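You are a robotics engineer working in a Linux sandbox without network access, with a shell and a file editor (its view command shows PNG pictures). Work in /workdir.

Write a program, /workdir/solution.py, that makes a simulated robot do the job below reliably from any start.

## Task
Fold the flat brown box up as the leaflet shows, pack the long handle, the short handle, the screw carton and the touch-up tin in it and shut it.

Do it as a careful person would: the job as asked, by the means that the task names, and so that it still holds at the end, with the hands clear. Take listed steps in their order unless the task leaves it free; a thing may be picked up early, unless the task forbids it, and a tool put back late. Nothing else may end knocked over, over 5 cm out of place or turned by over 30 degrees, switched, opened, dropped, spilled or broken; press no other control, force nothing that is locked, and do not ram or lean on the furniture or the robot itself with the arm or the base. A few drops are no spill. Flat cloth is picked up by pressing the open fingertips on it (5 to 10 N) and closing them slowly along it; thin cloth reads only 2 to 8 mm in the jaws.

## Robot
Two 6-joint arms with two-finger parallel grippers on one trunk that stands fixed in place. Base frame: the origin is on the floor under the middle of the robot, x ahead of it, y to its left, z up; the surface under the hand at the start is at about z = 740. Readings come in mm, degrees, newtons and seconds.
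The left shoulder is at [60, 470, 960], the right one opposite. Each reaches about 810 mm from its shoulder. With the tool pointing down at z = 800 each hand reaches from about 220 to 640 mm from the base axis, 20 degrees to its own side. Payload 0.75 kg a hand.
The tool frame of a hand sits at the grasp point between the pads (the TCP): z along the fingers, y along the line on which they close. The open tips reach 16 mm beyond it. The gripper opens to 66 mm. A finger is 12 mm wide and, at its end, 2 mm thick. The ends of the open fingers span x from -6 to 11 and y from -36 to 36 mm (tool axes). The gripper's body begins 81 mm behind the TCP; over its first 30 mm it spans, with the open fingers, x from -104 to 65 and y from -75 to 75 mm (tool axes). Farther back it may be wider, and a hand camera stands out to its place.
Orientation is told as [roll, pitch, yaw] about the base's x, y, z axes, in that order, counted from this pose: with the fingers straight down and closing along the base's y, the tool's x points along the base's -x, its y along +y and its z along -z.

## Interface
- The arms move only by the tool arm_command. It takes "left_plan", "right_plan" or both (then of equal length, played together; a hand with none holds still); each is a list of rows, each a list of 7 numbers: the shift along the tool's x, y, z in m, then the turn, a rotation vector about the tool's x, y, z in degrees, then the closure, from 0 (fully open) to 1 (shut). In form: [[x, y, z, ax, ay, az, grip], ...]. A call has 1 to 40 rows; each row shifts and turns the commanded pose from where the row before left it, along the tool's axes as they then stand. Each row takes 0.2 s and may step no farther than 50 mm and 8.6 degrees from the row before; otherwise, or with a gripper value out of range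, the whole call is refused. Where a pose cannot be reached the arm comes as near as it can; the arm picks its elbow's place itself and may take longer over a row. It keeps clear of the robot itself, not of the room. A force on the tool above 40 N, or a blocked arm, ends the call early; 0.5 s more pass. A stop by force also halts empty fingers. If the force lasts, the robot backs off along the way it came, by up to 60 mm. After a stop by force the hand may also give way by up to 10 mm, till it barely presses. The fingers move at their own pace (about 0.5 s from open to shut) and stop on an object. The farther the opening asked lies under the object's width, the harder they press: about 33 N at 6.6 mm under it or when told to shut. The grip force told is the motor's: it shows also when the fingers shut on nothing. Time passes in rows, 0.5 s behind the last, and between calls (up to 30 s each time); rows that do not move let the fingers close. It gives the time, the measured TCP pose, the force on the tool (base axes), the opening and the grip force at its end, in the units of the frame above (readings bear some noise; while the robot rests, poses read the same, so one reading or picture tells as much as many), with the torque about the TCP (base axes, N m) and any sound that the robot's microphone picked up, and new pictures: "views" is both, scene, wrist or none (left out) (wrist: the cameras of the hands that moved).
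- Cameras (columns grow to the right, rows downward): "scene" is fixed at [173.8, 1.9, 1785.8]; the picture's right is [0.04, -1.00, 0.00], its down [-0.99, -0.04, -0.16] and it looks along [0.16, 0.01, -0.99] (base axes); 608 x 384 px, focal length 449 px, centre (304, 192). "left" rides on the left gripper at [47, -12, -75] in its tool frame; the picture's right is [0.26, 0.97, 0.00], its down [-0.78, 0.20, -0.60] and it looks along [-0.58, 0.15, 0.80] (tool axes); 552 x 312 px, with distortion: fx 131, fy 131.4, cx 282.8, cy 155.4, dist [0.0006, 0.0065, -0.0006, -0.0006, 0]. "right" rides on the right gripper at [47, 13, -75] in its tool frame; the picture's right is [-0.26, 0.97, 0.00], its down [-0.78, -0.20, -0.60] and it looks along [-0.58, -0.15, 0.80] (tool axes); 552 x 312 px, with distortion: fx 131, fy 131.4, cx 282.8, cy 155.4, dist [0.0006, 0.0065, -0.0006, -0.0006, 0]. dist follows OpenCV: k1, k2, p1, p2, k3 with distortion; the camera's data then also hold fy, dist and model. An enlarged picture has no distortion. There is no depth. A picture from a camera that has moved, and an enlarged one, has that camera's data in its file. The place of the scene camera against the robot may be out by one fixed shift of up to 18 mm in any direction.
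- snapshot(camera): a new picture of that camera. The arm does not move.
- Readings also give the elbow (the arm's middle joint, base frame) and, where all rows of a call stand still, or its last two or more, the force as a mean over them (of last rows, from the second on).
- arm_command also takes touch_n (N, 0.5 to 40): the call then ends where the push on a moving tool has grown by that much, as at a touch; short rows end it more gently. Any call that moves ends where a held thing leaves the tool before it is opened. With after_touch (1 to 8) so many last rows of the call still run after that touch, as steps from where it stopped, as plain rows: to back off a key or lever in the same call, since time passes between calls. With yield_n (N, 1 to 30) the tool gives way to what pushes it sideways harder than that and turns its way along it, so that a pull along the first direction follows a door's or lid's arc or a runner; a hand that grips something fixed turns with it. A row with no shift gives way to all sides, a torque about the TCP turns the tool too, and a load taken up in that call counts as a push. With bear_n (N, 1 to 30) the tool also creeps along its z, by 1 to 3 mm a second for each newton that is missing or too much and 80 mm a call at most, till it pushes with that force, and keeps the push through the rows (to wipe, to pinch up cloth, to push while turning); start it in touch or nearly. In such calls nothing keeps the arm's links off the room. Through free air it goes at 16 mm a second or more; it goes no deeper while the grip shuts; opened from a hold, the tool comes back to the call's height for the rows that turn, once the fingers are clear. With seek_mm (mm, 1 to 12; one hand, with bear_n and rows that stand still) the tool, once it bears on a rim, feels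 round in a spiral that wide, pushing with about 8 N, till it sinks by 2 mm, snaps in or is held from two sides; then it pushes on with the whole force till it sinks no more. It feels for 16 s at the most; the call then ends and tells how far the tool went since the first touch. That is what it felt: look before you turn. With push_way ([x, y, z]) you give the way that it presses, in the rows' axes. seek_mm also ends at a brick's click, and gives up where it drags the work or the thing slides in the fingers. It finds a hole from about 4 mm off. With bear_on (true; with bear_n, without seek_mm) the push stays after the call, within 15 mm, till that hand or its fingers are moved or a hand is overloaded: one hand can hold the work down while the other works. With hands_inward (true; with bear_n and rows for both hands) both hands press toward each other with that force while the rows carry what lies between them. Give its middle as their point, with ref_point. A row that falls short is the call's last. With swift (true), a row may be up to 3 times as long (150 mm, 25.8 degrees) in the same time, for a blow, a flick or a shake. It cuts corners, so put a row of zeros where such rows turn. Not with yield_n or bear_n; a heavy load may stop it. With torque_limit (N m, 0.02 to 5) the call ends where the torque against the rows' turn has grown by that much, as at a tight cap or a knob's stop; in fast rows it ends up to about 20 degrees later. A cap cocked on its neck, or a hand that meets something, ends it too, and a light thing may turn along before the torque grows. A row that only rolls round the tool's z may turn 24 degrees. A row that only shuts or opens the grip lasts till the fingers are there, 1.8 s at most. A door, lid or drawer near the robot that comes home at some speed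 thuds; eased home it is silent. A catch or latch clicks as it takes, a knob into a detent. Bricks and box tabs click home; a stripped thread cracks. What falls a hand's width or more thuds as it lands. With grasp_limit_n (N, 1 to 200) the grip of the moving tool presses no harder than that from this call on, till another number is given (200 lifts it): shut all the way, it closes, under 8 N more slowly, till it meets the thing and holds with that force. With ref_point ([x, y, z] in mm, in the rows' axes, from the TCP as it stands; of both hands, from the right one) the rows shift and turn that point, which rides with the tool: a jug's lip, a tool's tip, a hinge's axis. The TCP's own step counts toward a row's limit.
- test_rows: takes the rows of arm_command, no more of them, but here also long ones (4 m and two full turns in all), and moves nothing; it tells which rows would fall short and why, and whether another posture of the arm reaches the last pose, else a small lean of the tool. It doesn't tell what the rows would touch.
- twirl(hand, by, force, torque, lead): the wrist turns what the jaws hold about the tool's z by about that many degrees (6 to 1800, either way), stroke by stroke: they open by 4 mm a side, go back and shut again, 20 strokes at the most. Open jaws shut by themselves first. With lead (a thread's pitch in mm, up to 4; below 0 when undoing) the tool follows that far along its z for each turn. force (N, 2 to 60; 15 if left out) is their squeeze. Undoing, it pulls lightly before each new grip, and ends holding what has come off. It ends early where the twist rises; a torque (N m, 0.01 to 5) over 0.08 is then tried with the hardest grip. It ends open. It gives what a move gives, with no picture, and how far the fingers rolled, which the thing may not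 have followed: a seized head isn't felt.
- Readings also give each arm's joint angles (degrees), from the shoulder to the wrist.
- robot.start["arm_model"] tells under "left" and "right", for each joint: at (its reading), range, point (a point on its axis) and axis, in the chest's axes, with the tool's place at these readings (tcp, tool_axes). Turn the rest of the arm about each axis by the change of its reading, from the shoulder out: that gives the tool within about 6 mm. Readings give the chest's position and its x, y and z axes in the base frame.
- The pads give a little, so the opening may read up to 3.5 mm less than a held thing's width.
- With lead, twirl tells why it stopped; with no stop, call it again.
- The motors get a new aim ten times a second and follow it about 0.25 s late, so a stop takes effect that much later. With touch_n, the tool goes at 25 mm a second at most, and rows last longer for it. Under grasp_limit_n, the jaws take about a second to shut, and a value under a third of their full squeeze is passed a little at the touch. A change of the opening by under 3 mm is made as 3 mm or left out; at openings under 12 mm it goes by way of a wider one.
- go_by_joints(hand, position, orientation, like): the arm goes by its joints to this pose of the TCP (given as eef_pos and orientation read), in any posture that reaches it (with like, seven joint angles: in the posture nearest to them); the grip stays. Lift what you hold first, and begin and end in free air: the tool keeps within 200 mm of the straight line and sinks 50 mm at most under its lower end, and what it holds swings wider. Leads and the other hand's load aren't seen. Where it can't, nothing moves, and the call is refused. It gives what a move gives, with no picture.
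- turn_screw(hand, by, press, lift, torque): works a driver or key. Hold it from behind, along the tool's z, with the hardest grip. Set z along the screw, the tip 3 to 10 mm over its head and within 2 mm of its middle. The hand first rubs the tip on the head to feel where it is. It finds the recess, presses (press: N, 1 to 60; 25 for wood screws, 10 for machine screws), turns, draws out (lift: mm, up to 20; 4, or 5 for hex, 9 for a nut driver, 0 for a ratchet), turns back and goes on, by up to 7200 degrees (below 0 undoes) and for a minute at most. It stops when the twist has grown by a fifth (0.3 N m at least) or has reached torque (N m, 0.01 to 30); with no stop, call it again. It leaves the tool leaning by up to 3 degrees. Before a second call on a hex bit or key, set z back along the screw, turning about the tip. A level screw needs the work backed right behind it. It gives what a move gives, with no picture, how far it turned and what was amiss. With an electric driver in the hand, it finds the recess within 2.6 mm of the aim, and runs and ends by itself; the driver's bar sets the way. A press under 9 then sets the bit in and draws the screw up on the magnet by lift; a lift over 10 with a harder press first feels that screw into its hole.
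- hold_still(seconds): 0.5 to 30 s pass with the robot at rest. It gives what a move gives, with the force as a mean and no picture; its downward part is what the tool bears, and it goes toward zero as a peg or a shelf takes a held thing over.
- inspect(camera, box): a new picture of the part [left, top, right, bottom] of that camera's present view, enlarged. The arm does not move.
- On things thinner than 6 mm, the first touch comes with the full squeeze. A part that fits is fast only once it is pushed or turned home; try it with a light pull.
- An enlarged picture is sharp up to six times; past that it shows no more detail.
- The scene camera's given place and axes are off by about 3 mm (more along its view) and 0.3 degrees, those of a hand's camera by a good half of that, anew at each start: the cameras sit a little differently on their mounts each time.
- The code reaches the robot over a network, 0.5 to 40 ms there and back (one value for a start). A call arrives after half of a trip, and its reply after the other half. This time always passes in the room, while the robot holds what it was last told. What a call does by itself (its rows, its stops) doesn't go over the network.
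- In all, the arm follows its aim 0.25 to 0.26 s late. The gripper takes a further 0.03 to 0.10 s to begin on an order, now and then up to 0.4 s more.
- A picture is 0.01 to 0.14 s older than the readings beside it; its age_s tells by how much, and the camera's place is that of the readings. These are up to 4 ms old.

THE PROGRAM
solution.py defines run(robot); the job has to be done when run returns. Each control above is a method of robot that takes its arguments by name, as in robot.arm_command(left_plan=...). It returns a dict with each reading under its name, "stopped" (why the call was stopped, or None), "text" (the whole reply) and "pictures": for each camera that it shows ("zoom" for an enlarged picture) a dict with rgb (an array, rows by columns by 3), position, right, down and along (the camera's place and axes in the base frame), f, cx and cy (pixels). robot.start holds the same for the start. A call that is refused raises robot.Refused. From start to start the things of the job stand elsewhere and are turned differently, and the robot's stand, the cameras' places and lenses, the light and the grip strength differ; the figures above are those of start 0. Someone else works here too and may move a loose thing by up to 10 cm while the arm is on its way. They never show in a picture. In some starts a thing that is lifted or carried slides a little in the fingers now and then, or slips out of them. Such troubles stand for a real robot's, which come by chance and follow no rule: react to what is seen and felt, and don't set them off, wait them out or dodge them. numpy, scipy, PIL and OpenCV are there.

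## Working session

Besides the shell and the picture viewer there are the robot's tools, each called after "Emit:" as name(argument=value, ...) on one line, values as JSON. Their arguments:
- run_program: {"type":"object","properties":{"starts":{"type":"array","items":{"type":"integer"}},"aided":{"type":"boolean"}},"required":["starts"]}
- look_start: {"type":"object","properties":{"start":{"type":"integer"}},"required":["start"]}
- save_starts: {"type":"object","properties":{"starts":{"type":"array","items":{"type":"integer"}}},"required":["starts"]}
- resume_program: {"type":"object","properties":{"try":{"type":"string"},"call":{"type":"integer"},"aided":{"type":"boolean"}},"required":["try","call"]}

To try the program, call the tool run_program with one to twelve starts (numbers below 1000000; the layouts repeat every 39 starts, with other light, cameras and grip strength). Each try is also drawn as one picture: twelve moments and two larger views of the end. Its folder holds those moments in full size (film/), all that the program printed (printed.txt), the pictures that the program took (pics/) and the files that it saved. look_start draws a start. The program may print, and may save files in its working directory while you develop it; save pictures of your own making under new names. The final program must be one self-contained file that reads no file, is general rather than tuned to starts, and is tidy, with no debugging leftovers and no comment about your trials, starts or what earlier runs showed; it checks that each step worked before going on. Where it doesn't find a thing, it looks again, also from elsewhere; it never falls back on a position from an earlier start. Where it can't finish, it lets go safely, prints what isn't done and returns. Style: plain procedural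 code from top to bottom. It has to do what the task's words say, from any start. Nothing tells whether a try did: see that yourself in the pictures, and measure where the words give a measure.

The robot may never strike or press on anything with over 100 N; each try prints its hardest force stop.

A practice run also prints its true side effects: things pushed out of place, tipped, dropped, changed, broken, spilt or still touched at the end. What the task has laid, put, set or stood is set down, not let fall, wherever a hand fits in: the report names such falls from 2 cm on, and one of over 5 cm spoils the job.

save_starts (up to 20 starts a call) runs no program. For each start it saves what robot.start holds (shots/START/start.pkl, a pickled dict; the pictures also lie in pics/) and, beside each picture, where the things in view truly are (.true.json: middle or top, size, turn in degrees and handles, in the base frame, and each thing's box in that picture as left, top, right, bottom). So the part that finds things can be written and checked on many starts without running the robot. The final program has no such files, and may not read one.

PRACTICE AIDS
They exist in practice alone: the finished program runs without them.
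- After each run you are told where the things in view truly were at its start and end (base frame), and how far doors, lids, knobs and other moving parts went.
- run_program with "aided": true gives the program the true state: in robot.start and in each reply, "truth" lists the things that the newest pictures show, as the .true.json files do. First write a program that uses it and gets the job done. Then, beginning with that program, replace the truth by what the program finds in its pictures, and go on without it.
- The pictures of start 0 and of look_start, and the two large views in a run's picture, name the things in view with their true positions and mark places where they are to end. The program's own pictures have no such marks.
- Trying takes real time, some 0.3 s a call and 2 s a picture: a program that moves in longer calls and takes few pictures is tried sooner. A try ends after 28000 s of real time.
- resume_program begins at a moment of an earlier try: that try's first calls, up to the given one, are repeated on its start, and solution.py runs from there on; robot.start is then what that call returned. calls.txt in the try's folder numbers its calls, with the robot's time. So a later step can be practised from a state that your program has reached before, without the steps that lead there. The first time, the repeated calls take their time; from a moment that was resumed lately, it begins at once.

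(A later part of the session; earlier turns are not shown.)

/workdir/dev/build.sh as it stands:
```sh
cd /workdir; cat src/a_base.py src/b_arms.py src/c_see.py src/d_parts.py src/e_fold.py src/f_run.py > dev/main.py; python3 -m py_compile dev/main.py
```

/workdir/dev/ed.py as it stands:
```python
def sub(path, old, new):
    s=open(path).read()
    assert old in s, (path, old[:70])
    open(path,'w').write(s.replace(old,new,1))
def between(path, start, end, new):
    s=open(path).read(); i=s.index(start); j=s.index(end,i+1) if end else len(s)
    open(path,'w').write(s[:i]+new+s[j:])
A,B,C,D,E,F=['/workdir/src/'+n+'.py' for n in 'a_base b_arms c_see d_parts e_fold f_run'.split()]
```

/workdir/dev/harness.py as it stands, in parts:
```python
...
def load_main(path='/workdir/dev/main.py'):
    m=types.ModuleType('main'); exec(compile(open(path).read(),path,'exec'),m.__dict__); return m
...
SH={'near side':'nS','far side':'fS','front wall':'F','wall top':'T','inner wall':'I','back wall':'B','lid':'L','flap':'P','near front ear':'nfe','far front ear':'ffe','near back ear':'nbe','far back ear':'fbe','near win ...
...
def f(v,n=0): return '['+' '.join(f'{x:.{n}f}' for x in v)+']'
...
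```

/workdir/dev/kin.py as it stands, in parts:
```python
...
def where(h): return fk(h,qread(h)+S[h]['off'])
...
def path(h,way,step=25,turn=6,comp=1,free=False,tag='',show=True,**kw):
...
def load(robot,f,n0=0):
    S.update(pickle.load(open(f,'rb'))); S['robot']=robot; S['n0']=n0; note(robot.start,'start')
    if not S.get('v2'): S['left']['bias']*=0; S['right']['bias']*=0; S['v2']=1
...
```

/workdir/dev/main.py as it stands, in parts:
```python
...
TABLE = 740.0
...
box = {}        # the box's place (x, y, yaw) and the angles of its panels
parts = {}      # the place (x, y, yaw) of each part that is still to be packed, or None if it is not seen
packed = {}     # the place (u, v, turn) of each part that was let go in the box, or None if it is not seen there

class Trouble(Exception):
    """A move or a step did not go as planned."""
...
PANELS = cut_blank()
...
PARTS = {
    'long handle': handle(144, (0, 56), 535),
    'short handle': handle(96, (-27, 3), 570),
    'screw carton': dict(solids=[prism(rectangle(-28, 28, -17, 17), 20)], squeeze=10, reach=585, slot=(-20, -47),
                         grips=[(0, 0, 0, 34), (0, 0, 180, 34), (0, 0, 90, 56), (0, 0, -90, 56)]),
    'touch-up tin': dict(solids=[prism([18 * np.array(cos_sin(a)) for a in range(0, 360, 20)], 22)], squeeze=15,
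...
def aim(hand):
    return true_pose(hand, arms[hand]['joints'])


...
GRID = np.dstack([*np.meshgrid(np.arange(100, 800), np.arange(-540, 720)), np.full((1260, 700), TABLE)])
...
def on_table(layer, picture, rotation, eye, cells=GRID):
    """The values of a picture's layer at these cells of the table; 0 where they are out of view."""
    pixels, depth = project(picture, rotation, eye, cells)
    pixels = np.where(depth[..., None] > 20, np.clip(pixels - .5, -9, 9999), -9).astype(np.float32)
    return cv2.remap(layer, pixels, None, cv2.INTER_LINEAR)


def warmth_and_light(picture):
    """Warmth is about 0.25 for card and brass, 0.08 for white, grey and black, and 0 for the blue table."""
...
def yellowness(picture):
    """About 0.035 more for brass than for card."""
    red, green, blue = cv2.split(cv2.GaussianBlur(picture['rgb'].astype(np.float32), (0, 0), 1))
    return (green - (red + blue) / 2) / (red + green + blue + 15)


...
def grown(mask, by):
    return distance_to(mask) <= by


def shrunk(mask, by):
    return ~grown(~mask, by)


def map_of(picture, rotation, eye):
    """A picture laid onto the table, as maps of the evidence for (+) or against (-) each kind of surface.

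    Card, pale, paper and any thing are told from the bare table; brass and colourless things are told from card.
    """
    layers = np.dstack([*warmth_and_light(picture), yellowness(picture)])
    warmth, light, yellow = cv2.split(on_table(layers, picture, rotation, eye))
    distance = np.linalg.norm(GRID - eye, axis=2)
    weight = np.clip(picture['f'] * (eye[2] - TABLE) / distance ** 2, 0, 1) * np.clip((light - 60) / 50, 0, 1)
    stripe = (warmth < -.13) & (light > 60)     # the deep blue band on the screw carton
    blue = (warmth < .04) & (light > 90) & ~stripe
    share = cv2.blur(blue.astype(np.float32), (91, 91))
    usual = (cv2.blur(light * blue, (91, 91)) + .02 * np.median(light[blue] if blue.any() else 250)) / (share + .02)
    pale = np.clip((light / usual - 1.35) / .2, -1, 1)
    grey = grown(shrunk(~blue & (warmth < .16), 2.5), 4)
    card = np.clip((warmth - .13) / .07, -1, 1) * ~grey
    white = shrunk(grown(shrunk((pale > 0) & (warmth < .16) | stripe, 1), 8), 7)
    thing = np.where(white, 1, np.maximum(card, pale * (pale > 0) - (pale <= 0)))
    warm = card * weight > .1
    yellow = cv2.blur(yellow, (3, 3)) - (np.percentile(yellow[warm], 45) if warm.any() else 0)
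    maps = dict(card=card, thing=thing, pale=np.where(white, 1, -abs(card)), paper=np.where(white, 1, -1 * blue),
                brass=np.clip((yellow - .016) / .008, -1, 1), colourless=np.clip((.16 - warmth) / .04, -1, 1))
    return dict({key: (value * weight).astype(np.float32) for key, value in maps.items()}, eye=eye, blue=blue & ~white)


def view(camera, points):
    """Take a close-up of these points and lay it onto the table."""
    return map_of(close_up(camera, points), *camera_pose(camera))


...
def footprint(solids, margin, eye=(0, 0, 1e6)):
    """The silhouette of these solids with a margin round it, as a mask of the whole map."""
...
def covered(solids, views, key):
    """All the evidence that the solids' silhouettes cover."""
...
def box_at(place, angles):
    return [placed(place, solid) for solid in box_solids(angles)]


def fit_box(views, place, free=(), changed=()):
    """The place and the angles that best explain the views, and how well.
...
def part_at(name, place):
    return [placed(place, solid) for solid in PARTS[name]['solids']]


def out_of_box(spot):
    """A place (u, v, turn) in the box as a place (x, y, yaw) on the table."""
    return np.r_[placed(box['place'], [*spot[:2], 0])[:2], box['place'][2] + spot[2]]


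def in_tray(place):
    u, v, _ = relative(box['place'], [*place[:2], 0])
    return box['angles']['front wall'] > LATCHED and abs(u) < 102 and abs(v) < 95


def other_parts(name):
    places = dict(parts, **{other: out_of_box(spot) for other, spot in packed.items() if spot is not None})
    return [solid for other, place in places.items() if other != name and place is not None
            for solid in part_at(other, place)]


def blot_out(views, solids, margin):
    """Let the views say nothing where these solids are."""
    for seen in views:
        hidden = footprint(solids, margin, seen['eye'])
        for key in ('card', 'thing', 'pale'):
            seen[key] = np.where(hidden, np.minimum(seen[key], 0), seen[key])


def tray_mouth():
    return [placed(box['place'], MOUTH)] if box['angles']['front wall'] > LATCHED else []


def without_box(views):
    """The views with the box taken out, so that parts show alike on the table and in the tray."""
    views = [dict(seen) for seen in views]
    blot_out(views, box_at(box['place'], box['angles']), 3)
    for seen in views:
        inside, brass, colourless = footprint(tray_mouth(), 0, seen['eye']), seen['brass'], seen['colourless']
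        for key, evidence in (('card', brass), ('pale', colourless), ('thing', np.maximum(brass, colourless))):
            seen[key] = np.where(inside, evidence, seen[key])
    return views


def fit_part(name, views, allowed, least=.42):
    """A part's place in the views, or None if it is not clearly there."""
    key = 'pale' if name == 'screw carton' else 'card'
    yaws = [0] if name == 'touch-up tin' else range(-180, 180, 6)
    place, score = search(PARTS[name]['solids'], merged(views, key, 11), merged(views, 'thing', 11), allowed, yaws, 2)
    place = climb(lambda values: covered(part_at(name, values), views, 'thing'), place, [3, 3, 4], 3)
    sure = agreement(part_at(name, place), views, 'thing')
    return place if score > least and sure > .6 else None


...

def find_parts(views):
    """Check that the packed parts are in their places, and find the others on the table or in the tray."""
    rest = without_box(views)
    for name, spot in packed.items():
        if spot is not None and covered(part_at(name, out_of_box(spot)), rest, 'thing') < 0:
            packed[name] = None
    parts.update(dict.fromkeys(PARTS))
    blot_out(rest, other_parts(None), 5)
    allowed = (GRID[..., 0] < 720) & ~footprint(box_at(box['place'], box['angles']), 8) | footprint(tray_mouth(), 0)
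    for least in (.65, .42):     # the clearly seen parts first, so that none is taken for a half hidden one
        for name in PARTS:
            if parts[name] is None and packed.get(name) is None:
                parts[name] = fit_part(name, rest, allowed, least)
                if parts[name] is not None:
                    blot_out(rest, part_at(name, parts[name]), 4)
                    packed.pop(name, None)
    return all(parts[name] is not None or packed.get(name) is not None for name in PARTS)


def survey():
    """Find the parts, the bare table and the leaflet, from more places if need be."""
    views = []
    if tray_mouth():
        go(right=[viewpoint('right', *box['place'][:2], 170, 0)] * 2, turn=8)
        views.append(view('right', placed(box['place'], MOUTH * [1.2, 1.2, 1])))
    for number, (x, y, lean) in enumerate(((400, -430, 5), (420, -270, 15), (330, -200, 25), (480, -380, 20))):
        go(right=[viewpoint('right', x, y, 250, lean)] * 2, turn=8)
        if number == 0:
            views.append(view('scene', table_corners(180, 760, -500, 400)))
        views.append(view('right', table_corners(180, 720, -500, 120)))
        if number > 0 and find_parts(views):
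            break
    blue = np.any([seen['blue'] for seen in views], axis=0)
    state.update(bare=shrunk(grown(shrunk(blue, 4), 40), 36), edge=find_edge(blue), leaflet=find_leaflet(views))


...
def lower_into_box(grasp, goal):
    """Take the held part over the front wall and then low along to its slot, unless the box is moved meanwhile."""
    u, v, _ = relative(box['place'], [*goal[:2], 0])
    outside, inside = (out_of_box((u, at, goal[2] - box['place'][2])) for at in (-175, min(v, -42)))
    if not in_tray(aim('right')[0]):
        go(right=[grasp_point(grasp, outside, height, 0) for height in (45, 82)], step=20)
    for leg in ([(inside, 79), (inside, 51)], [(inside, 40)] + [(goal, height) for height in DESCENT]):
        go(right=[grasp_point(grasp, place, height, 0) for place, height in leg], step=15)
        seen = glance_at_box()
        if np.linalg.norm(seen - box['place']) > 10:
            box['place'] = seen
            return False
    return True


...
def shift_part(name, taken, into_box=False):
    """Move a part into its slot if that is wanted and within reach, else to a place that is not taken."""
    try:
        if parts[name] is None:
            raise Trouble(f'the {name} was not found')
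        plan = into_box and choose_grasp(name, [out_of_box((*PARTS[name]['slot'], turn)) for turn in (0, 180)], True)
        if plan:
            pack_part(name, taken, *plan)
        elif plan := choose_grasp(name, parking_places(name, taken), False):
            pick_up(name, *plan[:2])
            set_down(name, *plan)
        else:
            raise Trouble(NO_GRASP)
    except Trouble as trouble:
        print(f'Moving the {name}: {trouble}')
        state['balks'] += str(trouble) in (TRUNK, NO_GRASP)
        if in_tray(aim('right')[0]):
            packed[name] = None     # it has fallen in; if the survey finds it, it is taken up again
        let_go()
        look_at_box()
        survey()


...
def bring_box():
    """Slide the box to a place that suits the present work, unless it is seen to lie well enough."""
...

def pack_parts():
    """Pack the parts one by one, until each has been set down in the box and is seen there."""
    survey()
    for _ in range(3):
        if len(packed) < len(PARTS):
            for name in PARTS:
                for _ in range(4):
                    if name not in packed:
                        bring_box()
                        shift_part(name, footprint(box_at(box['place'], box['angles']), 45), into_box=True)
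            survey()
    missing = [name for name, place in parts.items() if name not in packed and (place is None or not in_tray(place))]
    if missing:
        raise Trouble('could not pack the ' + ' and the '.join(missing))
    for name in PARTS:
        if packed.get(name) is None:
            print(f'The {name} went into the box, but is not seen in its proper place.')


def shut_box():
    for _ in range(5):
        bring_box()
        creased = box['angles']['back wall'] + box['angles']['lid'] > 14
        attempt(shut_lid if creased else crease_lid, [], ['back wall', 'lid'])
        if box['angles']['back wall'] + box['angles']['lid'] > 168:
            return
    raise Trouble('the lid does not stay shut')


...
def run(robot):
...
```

```bash
cd /workdir; cp dev/main.py /tmp/main_old.py; nproc; cat > /tmp/e.py <<'EOF'
from ed import *
sub(A,"packed = {}     # the place (u, v, turn) of each part that was let go in the box, or None if it is not seen there","packed = {}     # the place (u, v, turn) of each part that was set down in the box")
between(C,"def map_of","def view(",'''def map_of(picture, rotation, eye):
    """A picture laid onto the table, as maps of the evidence for (+) or against (-) each kind of surface.

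    Card, warm and pale things, paper and any thing are told from the bare table; brass and colourless ones from card.
    """
    layers = np.dstack([*warmth_and_light(picture), yellowness(picture)])
    warmth, light, yellow = cv2.split(on_table(layers, picture, rotation, eye))
    distance = np.linalg.norm(GRID - eye, axis=2)
    weight = np.clip(picture['f'] * (eye[2] - TABLE) / distance ** 2, 0, 1) * np.clip((light - 60) / 50, 0, 1)
    stripe = (warmth < -.13) & (light > 60)     # the deep blue band on the screw carton
    blue = (warmth < .04) & (light > 90) & ~stripe
    share = cv2.blur(blue.astype(np.float32), (91, 91))
    usual = (cv2.blur(light * blue, (91, 91)) + .02 * np.median(light[blue] if blue.any() else 250)) / (share + .02)
    pale = np.clip((light / usual - 1.35) / .2, -1, 1)
    grey = grown(shrunk(~blue & (warmth < .16), 2.5), 4)
    warm = np.clip((warmth - .13) / .07, -1, 1) * ~grey
    white = shrunk(grown(shrunk((pale > 0) & (warmth < .16) | stripe, 1), 8), 7)
    thing = np.where(white, 1, np.maximum(warm, pale * (pale > 0) - (pale <= 0)))
    on_card = yellow[warm * weight > .1]
    brass = np.clip((cv2.blur(yellow, (3, 3)) - (np.percentile(on_card, 45) if on_card.size else 0)) / .008 - 2, -1, 1)
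    maps = dict(card=warm * ~grown(shrunk((brass > 0) & (warm > 0), 3), 6), warm=warm, thing=thing, brass=brass,
                pale=np.where(white, 1, -abs(warm)), paper=np.where(white, 1, -1 * blue),
                colourless=np.clip((.16 - warmth) / .04, -1, 1))
    return dict({key: (value * weight).astype(np.float32) for key, value in maps.items()}, eye=eye, blue=blue & ~white)


''')
sub(D,"for key in ('card', 'thing', 'pale'):","for key in ('warm', 'pale', 'thing'):")
sub(D,"(('card', brass),","(('warm', brass),")
sub(D,"'pale' if name == 'screw carton' else 'card'","'pale' if name == 'screw carton' else 'warm'")
between(D,"def other_parts","def blot_out",'''def other_parts(*names):
    places = dict(parts, **{name: out_of_box(spot) for name, spot in packed.items()})
    return [solid for name, place in places.items() if name not in names and place is not None
            for solid in part_at(name, place)]


''')
between(D,"def find_parts","def survey",'''def find_parts(views):
    """Check that the packed parts are in their places, and find the others on the table or in the tray."""
    rest = without_box(views)
    sought = [name for name in PARTS
              if name not in packed or covered(part_at(name, out_of_box(packed[name])), rest, 'thing') < 0]
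    parts.update(dict.fromkeys(PARTS))
    blot_out(rest, other_parts(*sought), 5)
    allowed = (GRID[..., 0] < 720) & ~footprint(box_at(box['place'], box['angles']), 8) | footprint(tray_mouth(), 0)
    for least in (.65, .42):     # the clearly seen parts first, so that none is taken for a half hidden one
        for name in sought:
            if parts[name] is None:
                parts[name] = fit_part(name, rest, allowed, least)
                if parts[name] is not None:
                    blot_out(rest, part_at(name, parts[name]), 4)
                    packed.pop(name, None)
    return all(parts[name] is not None for name in sought)


''')
sub(D,'''        if in_tray(aim('right')[0]):
            packed[name] = None     # it has fallen in; if the survey finds it, it is taken up again
''','')
sub(D,"for place, height in leg], step=15)","for place, height in leg], step=18)")
between(F,"def pack_parts","def shut_box",'''def pack_parts():
    """Pack the parts one by one, until each is seen in its slot. One that slips is taken up again where it fell."""
    survey()
    for _ in range(3):
        if len(packed) < len(PARTS):
            for name in PARTS:
                for _ in range(4):
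                    if name not in packed and parts[name] is not None:
                        bring_box()
                        shift_part(name, footprint(box_at(box['place'], box['angles']), 45), into_box=True)
            survey()
    missing = [name for name, place in parts.items() if name not in packed and (place is None or not in_tray(place))]
    if missing:
        raise Trouble('could not pack the ' + ' and the '.join(missing))


''')
EOF
PYTHONPATH=dev python3 /tmp/e.py; sh dev/build.sh; awk 'length>120{print FILENAME": "FNR}' dev/main.py; cat > dev/boxre.py <<'EOF'
"replay look_at_box with two versions of main.py"
import sys,glob; sys.path.insert(0,'/workdir/dev')
from harness import *
from multiprocessing import Pool
import cv2
def one(run):
    cv2.setNumThreads(1); out=[]
    M=[load_main(sys.argv[2]),load_main()]
    for d in pickle.load(open(run+'/data.pkl','rb')):
        if d['kind']!='look_at_box': continue
        R=[]
        for m in M:
            m.box.update(copy.deepcopy(d['before'])); ch=d['args']
            free=[n for n,(p,*_) in m.PANELS.items() if n in ch or m.box['angles'][n]>3 or n.endswith(' ear') and m.box['angles'][p]>30]
            R.append(m.fit_box([m.map_of(*s) for s in d['shots'][:3]],m.box['place'],free,ch))
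        (p0,a0,s0),(p1,a1,s1)=R
        da=' '.join(f"{SH[k]}{a0[k]:.0f}>{a1[k]:.0f}" for k in a0 if abs(a0[k]-a1[k])>8)
        if abs(p0-p1).max()>1.5 or da or s1<.85 or s1<s0-.03: out.append(f"{run[-8:]} {d['n']} {f(p1-p0,1)} {s0:.2f}>{s1:.2f} {da}")
    return '\n'.join(out+[run+' done'])
if __name__=='__main__':
    with Pool(4) as p:
        for r in p.imap(one,sorted(glob.glob(sys.argv[1]))): print(r,flush=True)
EOF
OMP_NUM_THREADS=1 timeout 560 python3 dev/boxre.py 'runs/094_start2[01][0568]' /tmp/main_old.py
```

```text
2
start205 290 [0.0 0.0 0.0] 0.97>1.00 T60>82
start205 298 [-0.2 0.0 0.0] 0.97>0.99 T43>64
start205 312 [0.0 0.0 0.0] 0.97>0.99 F77>89 T34>43
start205 320 [0.0 0.0 0.0] 0.98>1.00 T20>39
start205 334 [0.0 -0.5 0.0] 0.98>0.99 T12>28
start205 341 [0.0 0.0 0.0] 0.97>0.99 F76>86 T63>82
start205 347 [0.0 0.0 0.0] 0.97>1.00 T49>64
start205 359 [-0.2 0.0 -0.1] 0.96>0.98 F78>89 T38>54
start205 366 [0.2 -0.8 0.1] 0.95>0.98 F76>89 T62>82
start205 379 [0.0 0.0 0.0] 0.97>0.99 F78>90 T49>62
start205 398 [0.0 0.0 -0.1] 0.93>0.96 F75>89 T26>50
runs/094_start205 done
start206 360 [0.0 0.0 0.0] 0.89>0.97 F73>93
runs/094_start206 done
start208 586 [0.0 0.0 0.0] 0.67>0.67 
start208 602 [0.0 0.0 0.0] 0.74>0.74 
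runs/094_start208 done
start210 226 [-0.2 -0.5 -0.1] 0.80>0.82 F71>80 T54>81
start210 234 [0.0 0.0 0.0] 0.84>0.85 T45>54
start210 248 [-0.2 0.0 -0.1] 0.84>0.85 T41>49
start210 256 [0.0 0.0 0.0] 0.78>0.79 T37>45
start210 277 [0.0 0.2 0.0] 0.84>0.85 T63>82
start210 289 [0.0 0.2 0.0] 0.86>0.86 T55>64
start210 296 [0.0 0.0 0.0] 0.87>0.88 T62>81
start210 329 [0.8 -0.2 0.2] 0.70>0.84 F28>80
runs/094_start210 done
```

```bash
cd /workdir; cat dev/refit.py | head -40; grep -h 'sure' runs/09[0-4]*/out.txt | grep look_at_box | awk '{print $NF}' | sort -n | awk '{a[NR]=$1} END{print NR, a[1],a[2],a[3],a[5],a[10],a[20],a[40],a[80],a[int(NR/2)]}'; for d in runs/09[0-4]*; do echo -n "${d##*start}:$(grep look_at_box $d/out.txt | grep -o 'sure.*' | awk '{print $2}' | sort -n | head -1) "; done
```

```text
"refit.py run call : show the views of a look with the fitted and true outlines"
import sys,pickle; sys.path.insert(0,'/workdir/dev')
from harness import *
import cv2
m=load_main(); run,n=sys.argv[1],int(sys.argv[2])
D=pickle.load(open(f'/workdir/runs/{run}/data.pkl','rb')); r=[r for r in D if r['n']==n and r['kind']=='look_at_box'][0]
tp,ta=truth_box(m,r['T']); out=[]
for pic,R,eye in r['shots'][-3:]:
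    im=pic['rgb'].copy()
    for ang,col in((r['after']['angles'],(255,0,0)),(ta,(0,255,0))):
        for s in m.box_at(r['after']['place'],ang)[1:4]:
            px=m.project(pic,R,eye,s)[0]; cv2.polylines(im,[cv2.convexHull(px.astype(np.int32))],True,col,1)
    out.append(cv2.resize(im,(600,int(600*im.shape[0]/im.shape[1]))))
h=max(o.shape[0] for o in out); cv2.imwrite('/workdir/dev/refit.png',np.hstack([np.pad(o,((0,h-o.shape[0]),(0,0),(0,0))) for o in out])[...,::-1])
print({k:round(v) for k,v in r['after']['angles'].items()},r['parts'])
1127 0.34 0.63 0.75 0.80 0.84 0.87 0.90 0.93 0.98
124:0.97 129:0.97 132:0.85 134:0.90 136:0.93 141:0.90 144:0.97 145:0.90 150:0.94 151:0.89 152:0.96 153:0.83 155:0.92 166:0.91 167:0.95 183:0.90 184:0.95 187:0.96 191:0.94 192:0.93 155:0.95 167:0.91 184:0.93 200:0.92 201:0.93 202:0.92 203:0.94 204:0.88 200:0.98 205:0.93 206:0.89 207:0.93 208:0.34 209:0.84 210:0.63 
```

```bash
cd /workdir; ls; sh dev/build.sh; wc -l dev/main.py; awk 'length>120' dev/main.py | head; cat dev/sol.sh; ls runs | tail -20
```

```text
dev
fallback_086.py
fallback_090.py
pics
runs
shots
solution.py
src
src_ctx10
src_ctx11
src_ctx12
src_ctx7
src_ctx8
src_ctx9
start0
1749 dev/main.py
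#!/bin/sh
# usage: sol.sh "python statements" [resume-ck]
R=None; [ -n "$2" ] && R="'/workdir/$2'"
sh /workdir/dev/build.sh
cat > /workdir/solution.py <<EOT
import sys; sys.path.insert(0,'/workdir/dev')
from harness import *
def run(robot):
    m,P=setup(robot,resume=$R)
    def job():
        $1
    guarded(m,job)
EOT
091_start183
091_start184
091_start187
091_start191
091_start192
092_start155
092_start167
092_start184
092_start200
092_start201
092_start202
092_start203
092_start204
093_start200
094_start205
094_start206
094_start207
094_start208
094_start209
094_start210
```

```bash
cd /workdir; sed -n 1,420p dev/main.py
```

```text
"""Fold the flat mailer box, pack the two handles, the screw carton and the tin in it, and shut it.

Lengths are in mm, angles in degrees, forces in N. The box frame has its origin on the table under the
middle of the box's floor; u runs across the box, away from the robot, and v along it, toward the lid.

The card springs back by nearly half of any fold and is too thin to pinch off the table. So a panel is
first creased by holding it down and tipping the rest of the box up, and then folded well past its angle.
"""
import cv2
import numpy as np
from scipy.ndimage import map_coordinates
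from scipy.optimize import least_squares

TABLE = 740.0
SIDE = {'left': 1, 'right': -1}
END = {-1: 'near', 1: 'far'}
LATCHED = 67    # a front wall that is seen to stand steeper than this is latched; a loose one springs back farther

state = {}      # the robot, its last reply, the scene camera's pose and what is known of the table
arms = {}       # for each hand: its calibration, its aim and the pose last commanded
box = {}        # the box's place (x, y, yaw) and the angles of its panels
parts = {}      # the place (x, y, yaw) of each part that is still to be packed, or None if it is not seen
packed = {}     # the place (u, v, turn) of each part that was set down in the box


class Trouble(Exception):
    """A move or a step did not go as planned."""


# ---------------------------------------------------------------- geometry

def rot(x=0.0, y=0.0, z=0.0):
    """The rotation with this rotation vector."""
    return cv2.Rodrigues(np.radians(np.array([x, y, z], float)))[0]


def rotvec(rotation):
    return np.degrees(cv2.Rodrigues(np.ascontiguousarray(rotation))[0].ravel())


def cos_sin(angle):
    return np.cos(np.radians(angle)), np.sin(np.radians(angle))


def placed(place, points):
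    """Points of a thing that lies on the table at place (x, y, yaw), in the base frame."""
    return np.asarray(points, float) @ rot(z=place[2]).T + [place[0], place[1], TABLE]


def relative(place, points):
    """The reverse of placed."""
    return (np.asarray(points, float) - [place[0], place[1], TABLE]) @ rot(z=place[2])


def prism(outline, height):
    return np.array([(x, y, z) for z in (0, height) for x, y in outline], float)


def rectangle(x0, x1, y0, y1):
    return [(x0, y0), (x1, y0), (x1, y1), (x0, y1)]


# ---------------------------------------------------------------- the box and the parts

def cut_blank():
    """For each panel: its parent, a point on its hinge, the hinge's axis, and its shape as it lies flat."""
    panels = {}
    for name, parent, axis, (u0, v0), (u1, v1) in (
            ('floor', None, 0, (101.5, -91.5), (101.5, 91.5)),
            ('front wall', 'floor', -1, (102, -91.5), (102, -139.5)),
            ('wall top', 'front wall', -1, (98.3, -139.5), (98.3, -145.8)),
            ('inner wall', 'wall top', -1, (98.3, -145.8), (95.5, -191.8)),
            ('back wall', 'floor', 1, (101, 91.5), (101, 139.5)),
            ('lid', 'back wall', 1, (97, 139.5), (97, 311.7)),
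            ('flap', 'lid', 1, (91.3, 311.7), (80.3, 350.7))):
        panels[name] = (parent, (0, v0, 1.5), (axis, 0, 0), prism([(-u0, v0), (u0, v0), (u1, v1), (-u1, v1)], 3))
    for s, end in END.items():
        for name, parent, hinge, axis, outline in (
                ('side', 'floor', (101.5, 0), (0, -s, 0), rectangle(101.5, 148.7, -88.5, 88.5)),
                ('front ear', end + ' side', (0, -88.5), (-1, 0, 0),
                 [(104, -147.6), (136.7, -147.6), (146.7, -127.5), (146.7, -88.5), (104, -88.5)]),
                ('back ear', end + ' side', (0, 88.5), (1, 0, 0),
                 [(104, 88.5), (146.7, 88.5), (146.7, 123), (136.7, 143), (104, 143)]),
                ('wing', 'lid', (97, 0), (0, -s, 0),
                 [(97, 145.5), (104, 147), (113, 152.5), (121.5, 162), (129.5, 175), (136.3, 189), (136.3, 289),
                  (97, 304.5)])):
            panels[f'{end} {name}'] = (parent, (s * hinge[0], hinge[1], 1.5), axis,
                                       prism([(s * u, v) for u, v in outline], 3))
    return panels


def handle(length, slot, reach):
    end = length / 2
    blocks = [rectangle(-end, end, 4, 20), rectangle(-end, 16 - end, -20, 4), rectangle(end - 16, end, -20, 4)]
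    by_bar = [(x, 12, turn, 16) for x in (0, -14, 14) for turn in (0, 180)]
    by_post = [(x, -10, turn, 16) for x in (8 - end, end - 8) for turn in (90, -90)]
    return dict(solids=[prism(block, 16) for block in blocks], squeeze=25, reach=reach, slot=slot,
                grips=by_bar + by_post)


PANELS = cut_blank()
ROLLED = {'front wall': 90, 'wall top': 82, 'inner wall': 98}
MOUTH = np.array([(u, v, 50) for u, v in rectangle(-98, 98, -84, 86)])
LEAFLET = np.array([(x, y, z) for y in (-210, 210) for x, z in ((0, 0), (145, 265))])

# A grip is (x, y, turn of the jaws, width) in the part's frame, and a slot is (u, v) in the box.
# With the wrist farther out than reach, the shoulder is hardly strong enough to lift the part.
PARTS = {
    'long handle': handle(144, (0, 56), 535),
    'short handle': handle(96, (-27, 3), 570),
    'screw carton': dict(solids=[prism(rectangle(-28, 28, -17, 17), 20)], squeeze=10, reach=585, slot=(-20, -47),
                         grips=[(0, 0, 0, 34), (0, 0, 180, 34), (0, 0, 90, 56), (0, 0, -90, 56)]),
    'touch-up tin': dict(solids=[prism([18 * np.array(cos_sin(a)) for a in range(0, 360, 20)], 22)], squeeze=15,
                         reach=585, slot=(56, -20), grips=[(0, 0, turn, 36) for turn in range(0, 360, 30)])}


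def box_solids(angles):
    """The panels in the box frame, folded to these angles."""
    frames = {None: (np.eye(3), np.zeros(3))}
    solids = []
    for name, (parent, hinge, axis, shape) in PANELS.items():
        turn = rot(*np.multiply(axis, angles[name]))
        rotation, shift = frames[parent]
        frames[name] = rotation @ turn, rotation @ (hinge - turn @ hinge) + shift
        solids.append(shape @ frames[name][0].T + frames[name][1])
    return solids


# ---------------------------------------------------------------- the arms

DOWN = np.diag([-1.0, 1.0, -1.0])
FLANGE = rot(y=-90) @ DOWN
UPPER_ARM = np.array([59.55, 0, 300])
FOREARM, HAND = 300.0, 199.7
REACH = 587                                             # of the wrist, with the elbow still a little bent
LOWEST = np.array([-174, -103, 3, -174, -104, -174])
HIGHEST = np.array([174, 69, 177, 174, 125, 174])
STIFFNESS = np.array([130, 180, 350, 80, 200, 20.0])    # N m per radian
TRUNK = 'a hand would meet the trunk'


def shoulder(hand):
    return np.array([60, 470 * SIDE[hand], 960.0])


def wrist_of(hand, position, rotation):
    """Where the wrist is for this pose of the tool, counted from the shoulder."""
    return position - HAND * rotation[:, 2] - shoulder(hand)


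def lowest_corner(rotation, y=0):
    return np.array([np.interp(rotation[2, 0], [-.05, .05], [8, -2]), y, 16])


def leaning(hand, position, rotation):
    """The pose with the hand leaning about its fingertips toward its shoulder, as far as it must to reach."""
    tips = position + rotation @ lowest_corner(rotation)
    for _ in range(35):
        wrist = wrist_of(hand, position, rotation)
        if np.linalg.norm(wrist) < REACH:
            break
        rotation = rotation @ rot(y=np.sign(wrist @ rotation[:, 0]))
        position = tips - rotation @ lowest_corner(rotation)
    return position, rotation


def forward(hand, joints):
    """The TCP's position and rotation for six joint angles."""
    s = -SIDE[hand]
    waist = rot(z=s * joints[0])
    forearm = waist @ rot(y=joints[1] + joints[2] - 90)
    tool = forearm @ rot(x=s * joints[3]) @ rot(y=joints[4]) @ rot(x=s * joints[5]) @ FLANGE
    return shoulder(hand) + waist @ rot(y=joints[1]) @ UPPER_ARM + FOREARM * forearm[:, 0] + HAND * tool[:, 2], tool


def inverse(hand, position, rotation):
    """The joint angles for a pose, elbow up, or None if it is too far."""
    s = -SIDE[hand]
    wrist = wrist_of(hand, position, rotation)
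    upper, span = np.linalg.norm(UPPER_ARM), np.linalg.norm(wrist)
    if not 60 < span < upper + FOREARM - 1:
        return None
    waist, rise = np.degrees([np.arctan2(wrist[1], wrist[0]), np.arcsin(wrist[2] / span)])
    at_shoulder = np.degrees(np.arccos((upper ** 2 + span ** 2 - FOREARM ** 2) / (2 * upper * span)))
    pitch = np.degrees(np.arccos((FOREARM ** 2 + span ** 2 - upper ** 2) / (2 * FOREARM * span))) - rise
    lift = np.degrees(np.arctan2(UPPER_ARM[2], UPPER_ARM[0])) - rise - at_shoulder
    rest = (rot(z=waist) @ rot(y=pitch)).T @ rotation @ FLANGE.T
    roll, bend, twist = np.degrees([np.arctan2(rest[1, 0], -rest[2, 0]), np.arccos(np.clip(rest[0, 0], -1, 1)),
                                    np.arctan2(rest[0, 1], rest[0, 2])])
    return np.array([s * waist, lift, pitch + 90 - lift, s * roll, bend, s * twist])


def joints_for(hand, position, rotation):
    """What the motors have to read for the tool to be truly at this pose, or None if they cannot."""
    joints = inverse(hand, position, rotation)
    if joints is None:
        return None
    joints = joints - arms[hand]['offsets']
    return joints if (joints > LOWEST).all() and (joints < HIGHEST).all() else None


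def read_joints(hand):
    reply = state['reply']
    roll, pitch, yaw = reply[hand + '_orientation']
    return inverse(hand, np.array(reply[hand + '_eef_pos']), rot(z=yaw) @ rot(y=pitch) @ rot(x=roll) @ DOWN)


def true_pose(hand, joints):
    return forward(hand, joints + arms[hand]['offsets'])


def aim(hand):
    return true_pose(hand, arms[hand]['joints'])


def gap_of(hand):
    return state['reply'][hand + '_finger_gap']


def lag_of(hand):
    """How far the tool is from its aim, in the box's axes."""
    return (true_pose(hand, read_joints(hand))[0] - aim(hand)[0]) @ rot(z=box['place'][2])


def play_and_sag(joints):
    """By how much each soft joint trails its command, from friction and from the arm's weight."""
    (c, s), forearm = cos_sin(joints[1]), cos_sin(joints[1] + joints[2])[1]
    tool = forward('right', np.r_[0, joints[1:]])[1][0, 2]
    load = (UPPER_ARM[0] * c + UPPER_ARM[2] * s + 180 * forearm + 50 * tool) / 400
    return np.array([.19, .48 + .7 * load, .45, .2, .22, .2]), np.array([-.09, -1.5 * load, -.2, .28, -.23, -.08])


def next_row(hand, joints, gap, push):
    """The row that brings the soft arm to these joint angles and makes it press with the force push."""
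    arm = arms[hand]
    play, sag = play_and_sag(joints)
    strain = np.zeros(6)
    if push.any():
        here = forward(hand, joints)[0]
        levers = np.array([forward(hand, joints + .01 * unit)[0] - here for unit in np.eye(6)]) / np.radians(10)
        strain = np.degrees(levers @ push / STIFFNESS)
    lead = np.clip(arm['lead'] + 3 * (joints - arm['joints']) + 1.5 * (strain - arm['strain']), -play, play)
    position, rotation = forward(hand, joints + strain + lead + sag)
    start, axes = arm['command']
    shift, turn = (position - start) @ axes, rotvec(axes.T @ rotation)
    share = 1 / max(1, np.linalg.norm(shift) / 49, np.linalg.norm(turn) / 8.5)
    arm.update(joints=joints, gap=gap, push=push, strain=strain, lead=lead,
               command=(start + axes @ shift * share, axes @ rot(*turn * share)))
    return [float(x) for x in (*shift * share / 1000, *turn * share, np.clip(1 - gap / 66, 0, 1))]


def come_to_rest(hand, joints, command):
    arms[hand].update(joints=joints, command=command, lead=np.zeros(6), strain=np.zeros(6), push=np.zeros(3))


def lay_track(ways, step, turn):
    """Cut the hands' ways into rows of (joints, gap, push); a hand whose way is shorter waits at its end."""
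    last = {hand: (*aim(hand), arms[hand]['gap'], arms[hand]['push']) for hand in ways}
    track = []
    for i in range(max(len(way) for way in ways.values())):
        goal, ends, count = {}, {}, 1
        for hand, way in ways.items():
            position, rotation, gap, push = way[min(i, len(way) - 1)]
            goal[hand] = *leaning(hand, position, rotation), gap, push
            ends[hand] = [inverse(hand, *point[:2]) for point in (last[hand], goal[hand])]
            if ends[hand][1] is None:
                raise Trouble(f'the {hand} hand cannot reach that far')
            angle = np.linalg.norm(rotvec(last[hand][1].T @ goal[hand][1]))
            (_, _, elbow, _, _, twist), least = abs(ends[hand][1] - ends[hand][0]), np.minimum(*ends[hand])
            count = max(count, np.linalg.norm(goal[hand][0] - last[hand][0]) / step,
                        (angle if twist < 170 else twist + 60) / turn,
                        16 * elbow / max(least[2], 10),     # a nearly straight arm has to move gently
                        np.linalg.norm(goal[hand][3] - last[hand][3]) / 5 - .999)
        for share in np.linspace(0, 1, int(np.ceil(count)) + 1)[1:]:
            track.append({})
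            for hand in ways:
                position, gap, push = (last[hand][k] + (goal[hand][k] - last[hand][k]) * share for k in (0, 2, 3))
                rotation = forward(hand, ends[hand][0] + (ends[hand][1] - ends[hand][0]) * share)[1]
                joints = joints_for(hand, position, rotation)
                if joints is None:
                    raise Trouble(f'the {hand} hand cannot go that way')
                track[-1][hand] = joints, gap, push
        last = goal
    return track


def go(left=(), right=(), step=25, turn=6, rubbing=False, **options):
    """Lead the hands through their waypoints (position, rotation, gap, push).

    With rubbing, card is meant to slide through the jaws, so a stop for a thing leaving the tool is passed over.
    """
    ways = {hand: way for hand, way in (('left', left), ('right', right)) if way}
    track = lay_track(ways, step, turn)
    while track:
        rows = {hand + '_plan': [next_row(hand, *point[hand]) for point in track[:40]] for hand in ways}
        reply = state['reply'] = state['robot'].arm_command(**rows, **options)
        stop, done = reply['stopped'], 40
        if stop or 'out of reach' in reply['text']:
            state['adrift'] = True
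            for hand in SIDE:
                joints = read_joints(hand)
                come_to_rest(hand, joints, forward(hand, joints + play_and_sag(joints)[1]))
            if not (rubbing and stop and 'held thing' in stop):
                raise Trouble(stop or (TRUNK if "robot's body" in reply['text'] else 'a pose was out of reach'))
            done = min(max(1, int(stop.split()[3]) - 1), max(1, len(track) - 1))
        state['clicks'] += str(reply.get('heard')).count('click')
        track = track[done:]


def swing(hand, position, rotation):
    """Go to a pose in free air by the joints, which also makes the commanded pose known exactly."""
    joints = joints_for(hand, *leaning(hand, position, rotation))
    if joints is None:
        raise Trouble(f'the {hand} hand cannot reach that pose')
    position, rotation = forward(hand, joints)
    turned = rotation @ DOWN
    angles = np.degrees([np.arctan2(turned[2, 1], turned[2, 2]), -np.arcsin(turned[2, 0]),
                         np.arctan2(turned[1, 0], turned[0, 0])])
    state['reply'] = state['robot'].go_by_joints(hand=hand, position=position.tolist(), orientation=angles.tolist(),
                                                 like=np.insert(joints, 2, 0).tolist())
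    come_to_rest(hand, joints, (position, rotation))


def waypoint(point, rotation, finger=0, gap=0, push=(0, 0, 0), place=None):
    """The waypoint that puts a fingertip's lowest corner at a point; all is given in the frame of the box (or place).

    finger is 1 or -1 for the pad on that side of the tool's y, 0 for the middle between the pads.
    """
    place = box['place'] if place is None else place
    axes, position = rot(z=place[2]), point - rotation @ lowest_corner(rotation, finger * gap / 2)
    return placed(place, position), axes @ rotation, gap, axes @ push


def across(hand, point, tilt=0, lean=25, finger=0, gap=0, push=(0, 0, 0)):
    """A waypoint with the jaws closing along u. The hand tilts toward +u and leans toward its own shoulder."""
    s = SIDE[hand]
    return waypoint(point, rot(y=tilt) @ rot(x=-s * lean) @ rot(z=-s * 90) @ DOWN, s * finger, gap, push)


def along(point, tilt=0, finger=0, gap=0, push=(0, 0, 0)):
    """A waypoint with the jaws closing along v. The hand tilts toward +v."""
    return waypoint(point, rot(x=-tilt) @ DOWN, finger, gap, push)


def stay(hand, gap=None, push=(0, 0, 0), rise=0):
    """A waypoint at the hand's present aim, or above it."""
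    position, rotation = aim(hand)
    return position + [0, 0, rise], rotation, arms[hand]['gap'] if gap is None else gap, rot(z=box['place'][2]) @ push


def let_go():
    """After trouble: stop pressing, loosen whatever is held and take the hands straight up."""
    for loosen, rise in ((False, 0), (True, 0), (True, 30), (True, 30), (True, 40)):
        for hand in SIDE:
            holding = state['reply'][hand + '_grasp_force'] > 3 and gap_of(hand) > 1
            gap = min(66, gap_of(hand) + 20) if loosen and holding else arms[hand]['gap']
            if aim(hand)[0][2] < TABLE + 230:
                try:
                    go(**{hand: [stay(hand, gap, rise=rise)] * 2}, step=10, rubbing=True, grasp_limit_n=200)
                except Trouble as trouble:
                    print(f'While letting go: {trouble}')

# ---------------------------------------------------------------- pictures as maps of the table

CORNER = np.array([100, -540])      # maps have 1 mm cells, with x along the columns and y along the rows
GRID = np.dstack([*np.meshgrid(np.arange(100, 800), np.arange(-540, 720)), np.full((1260, 700), TABLE)])


def project(picture, rotation, eye, points):
    """Pixels and depths of points, for a camera with these axes at eye."""
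    seen = (points - eye) @ rotation
    depth = seen[..., 2]
    a, b = seen[..., 0] / np.maximum(depth, 1), seen[..., 1] / np.maximum(depth, 1)
    if picture.get('dist') is not None:
        k1, k2, p1, p2, k3 = picture['dist']
        square = a * a + b * b
        swell = 1 + square * (k1 + square * (k2 + square * k3))
        a, b = (a * swell + 2 * p1 * a * b + p2 * (square + 2 * a * a),
                b * swell + p1 * (square + 2 * b * b) + 2 * p2 * a * b)
    column, row = a * picture['f'] + picture['cx'], b * picture.get('fy', picture['f']) + picture['cy']
    return np.stack([column, row], -1), depth


def told_pose(picture):
    axes = np.array([picture[axis] for axis in ('right', 'down', 'along')]).T
    return rot(*rotvec(axes)), np.array(picture['position'])


def camera_pose(camera):
    """The axes and the position of a camera as it stands now."""
    if camera == 'scene':
        return state['scene']
    position, rotation = true_pose(camera, read_joints(camera))
    return rotation @ arms[camera]['camera axes'], position + rotation @ arms[camera]['camera']


def close_up(camera, points, pose=None):
    """An enlarged picture of the part of a camera's view that holds these points."""
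    lens = state['robot'].start['pictures'][camera]
    height, width = lens['rgb'].shape[:2]
    pixels = project(lens, *(pose or camera_pose(camera)), points)[0]
    low = np.clip(pixels.min(0), 0, [width - 60, height - 40])
    high = np.clip(pixels.max(0), low + [60, 40], [width, height])
    return state['robot'].inspect(camera=camera, box=[int(x) for x in (*low, *high)])['pictures']['zoom']


def on_table(layer, picture, rotation, eye, cells=GRID):
    """The values of a picture's layer at these cells of the table; 0 where they are out of view."""
    pixels, depth = project(picture, rotation, eye, cells)
    pixels = np.where(depth[..., None] > 20, np.clip(pixels - .5, -9, 9999), -9).astype(np.float32)
    return cv2.remap(layer, pixels, None, cv2.INTER_LINEAR)


def warmth_and_light(picture):
    """Warmth is about 0.25 for card and brass, 0.08 for white, grey and black, and 0 for the blue table."""
    rgb = cv2.GaussianBlur(picture['rgb'].astype(np.float32), (0, 0), .75)
    light = rgb.sum(-1)
    layers = np.dstack([(rgb[..., 0] - rgb[..., 2]) / (light + 15), light])
    for sample in (on_table(layers, picture, *told_pose(picture), GRID[40:1150:4, 185:400:4]), layers):
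        bluish = sample[(sample[..., 0] < .03) & (sample[..., 1] > 120), 0]
```

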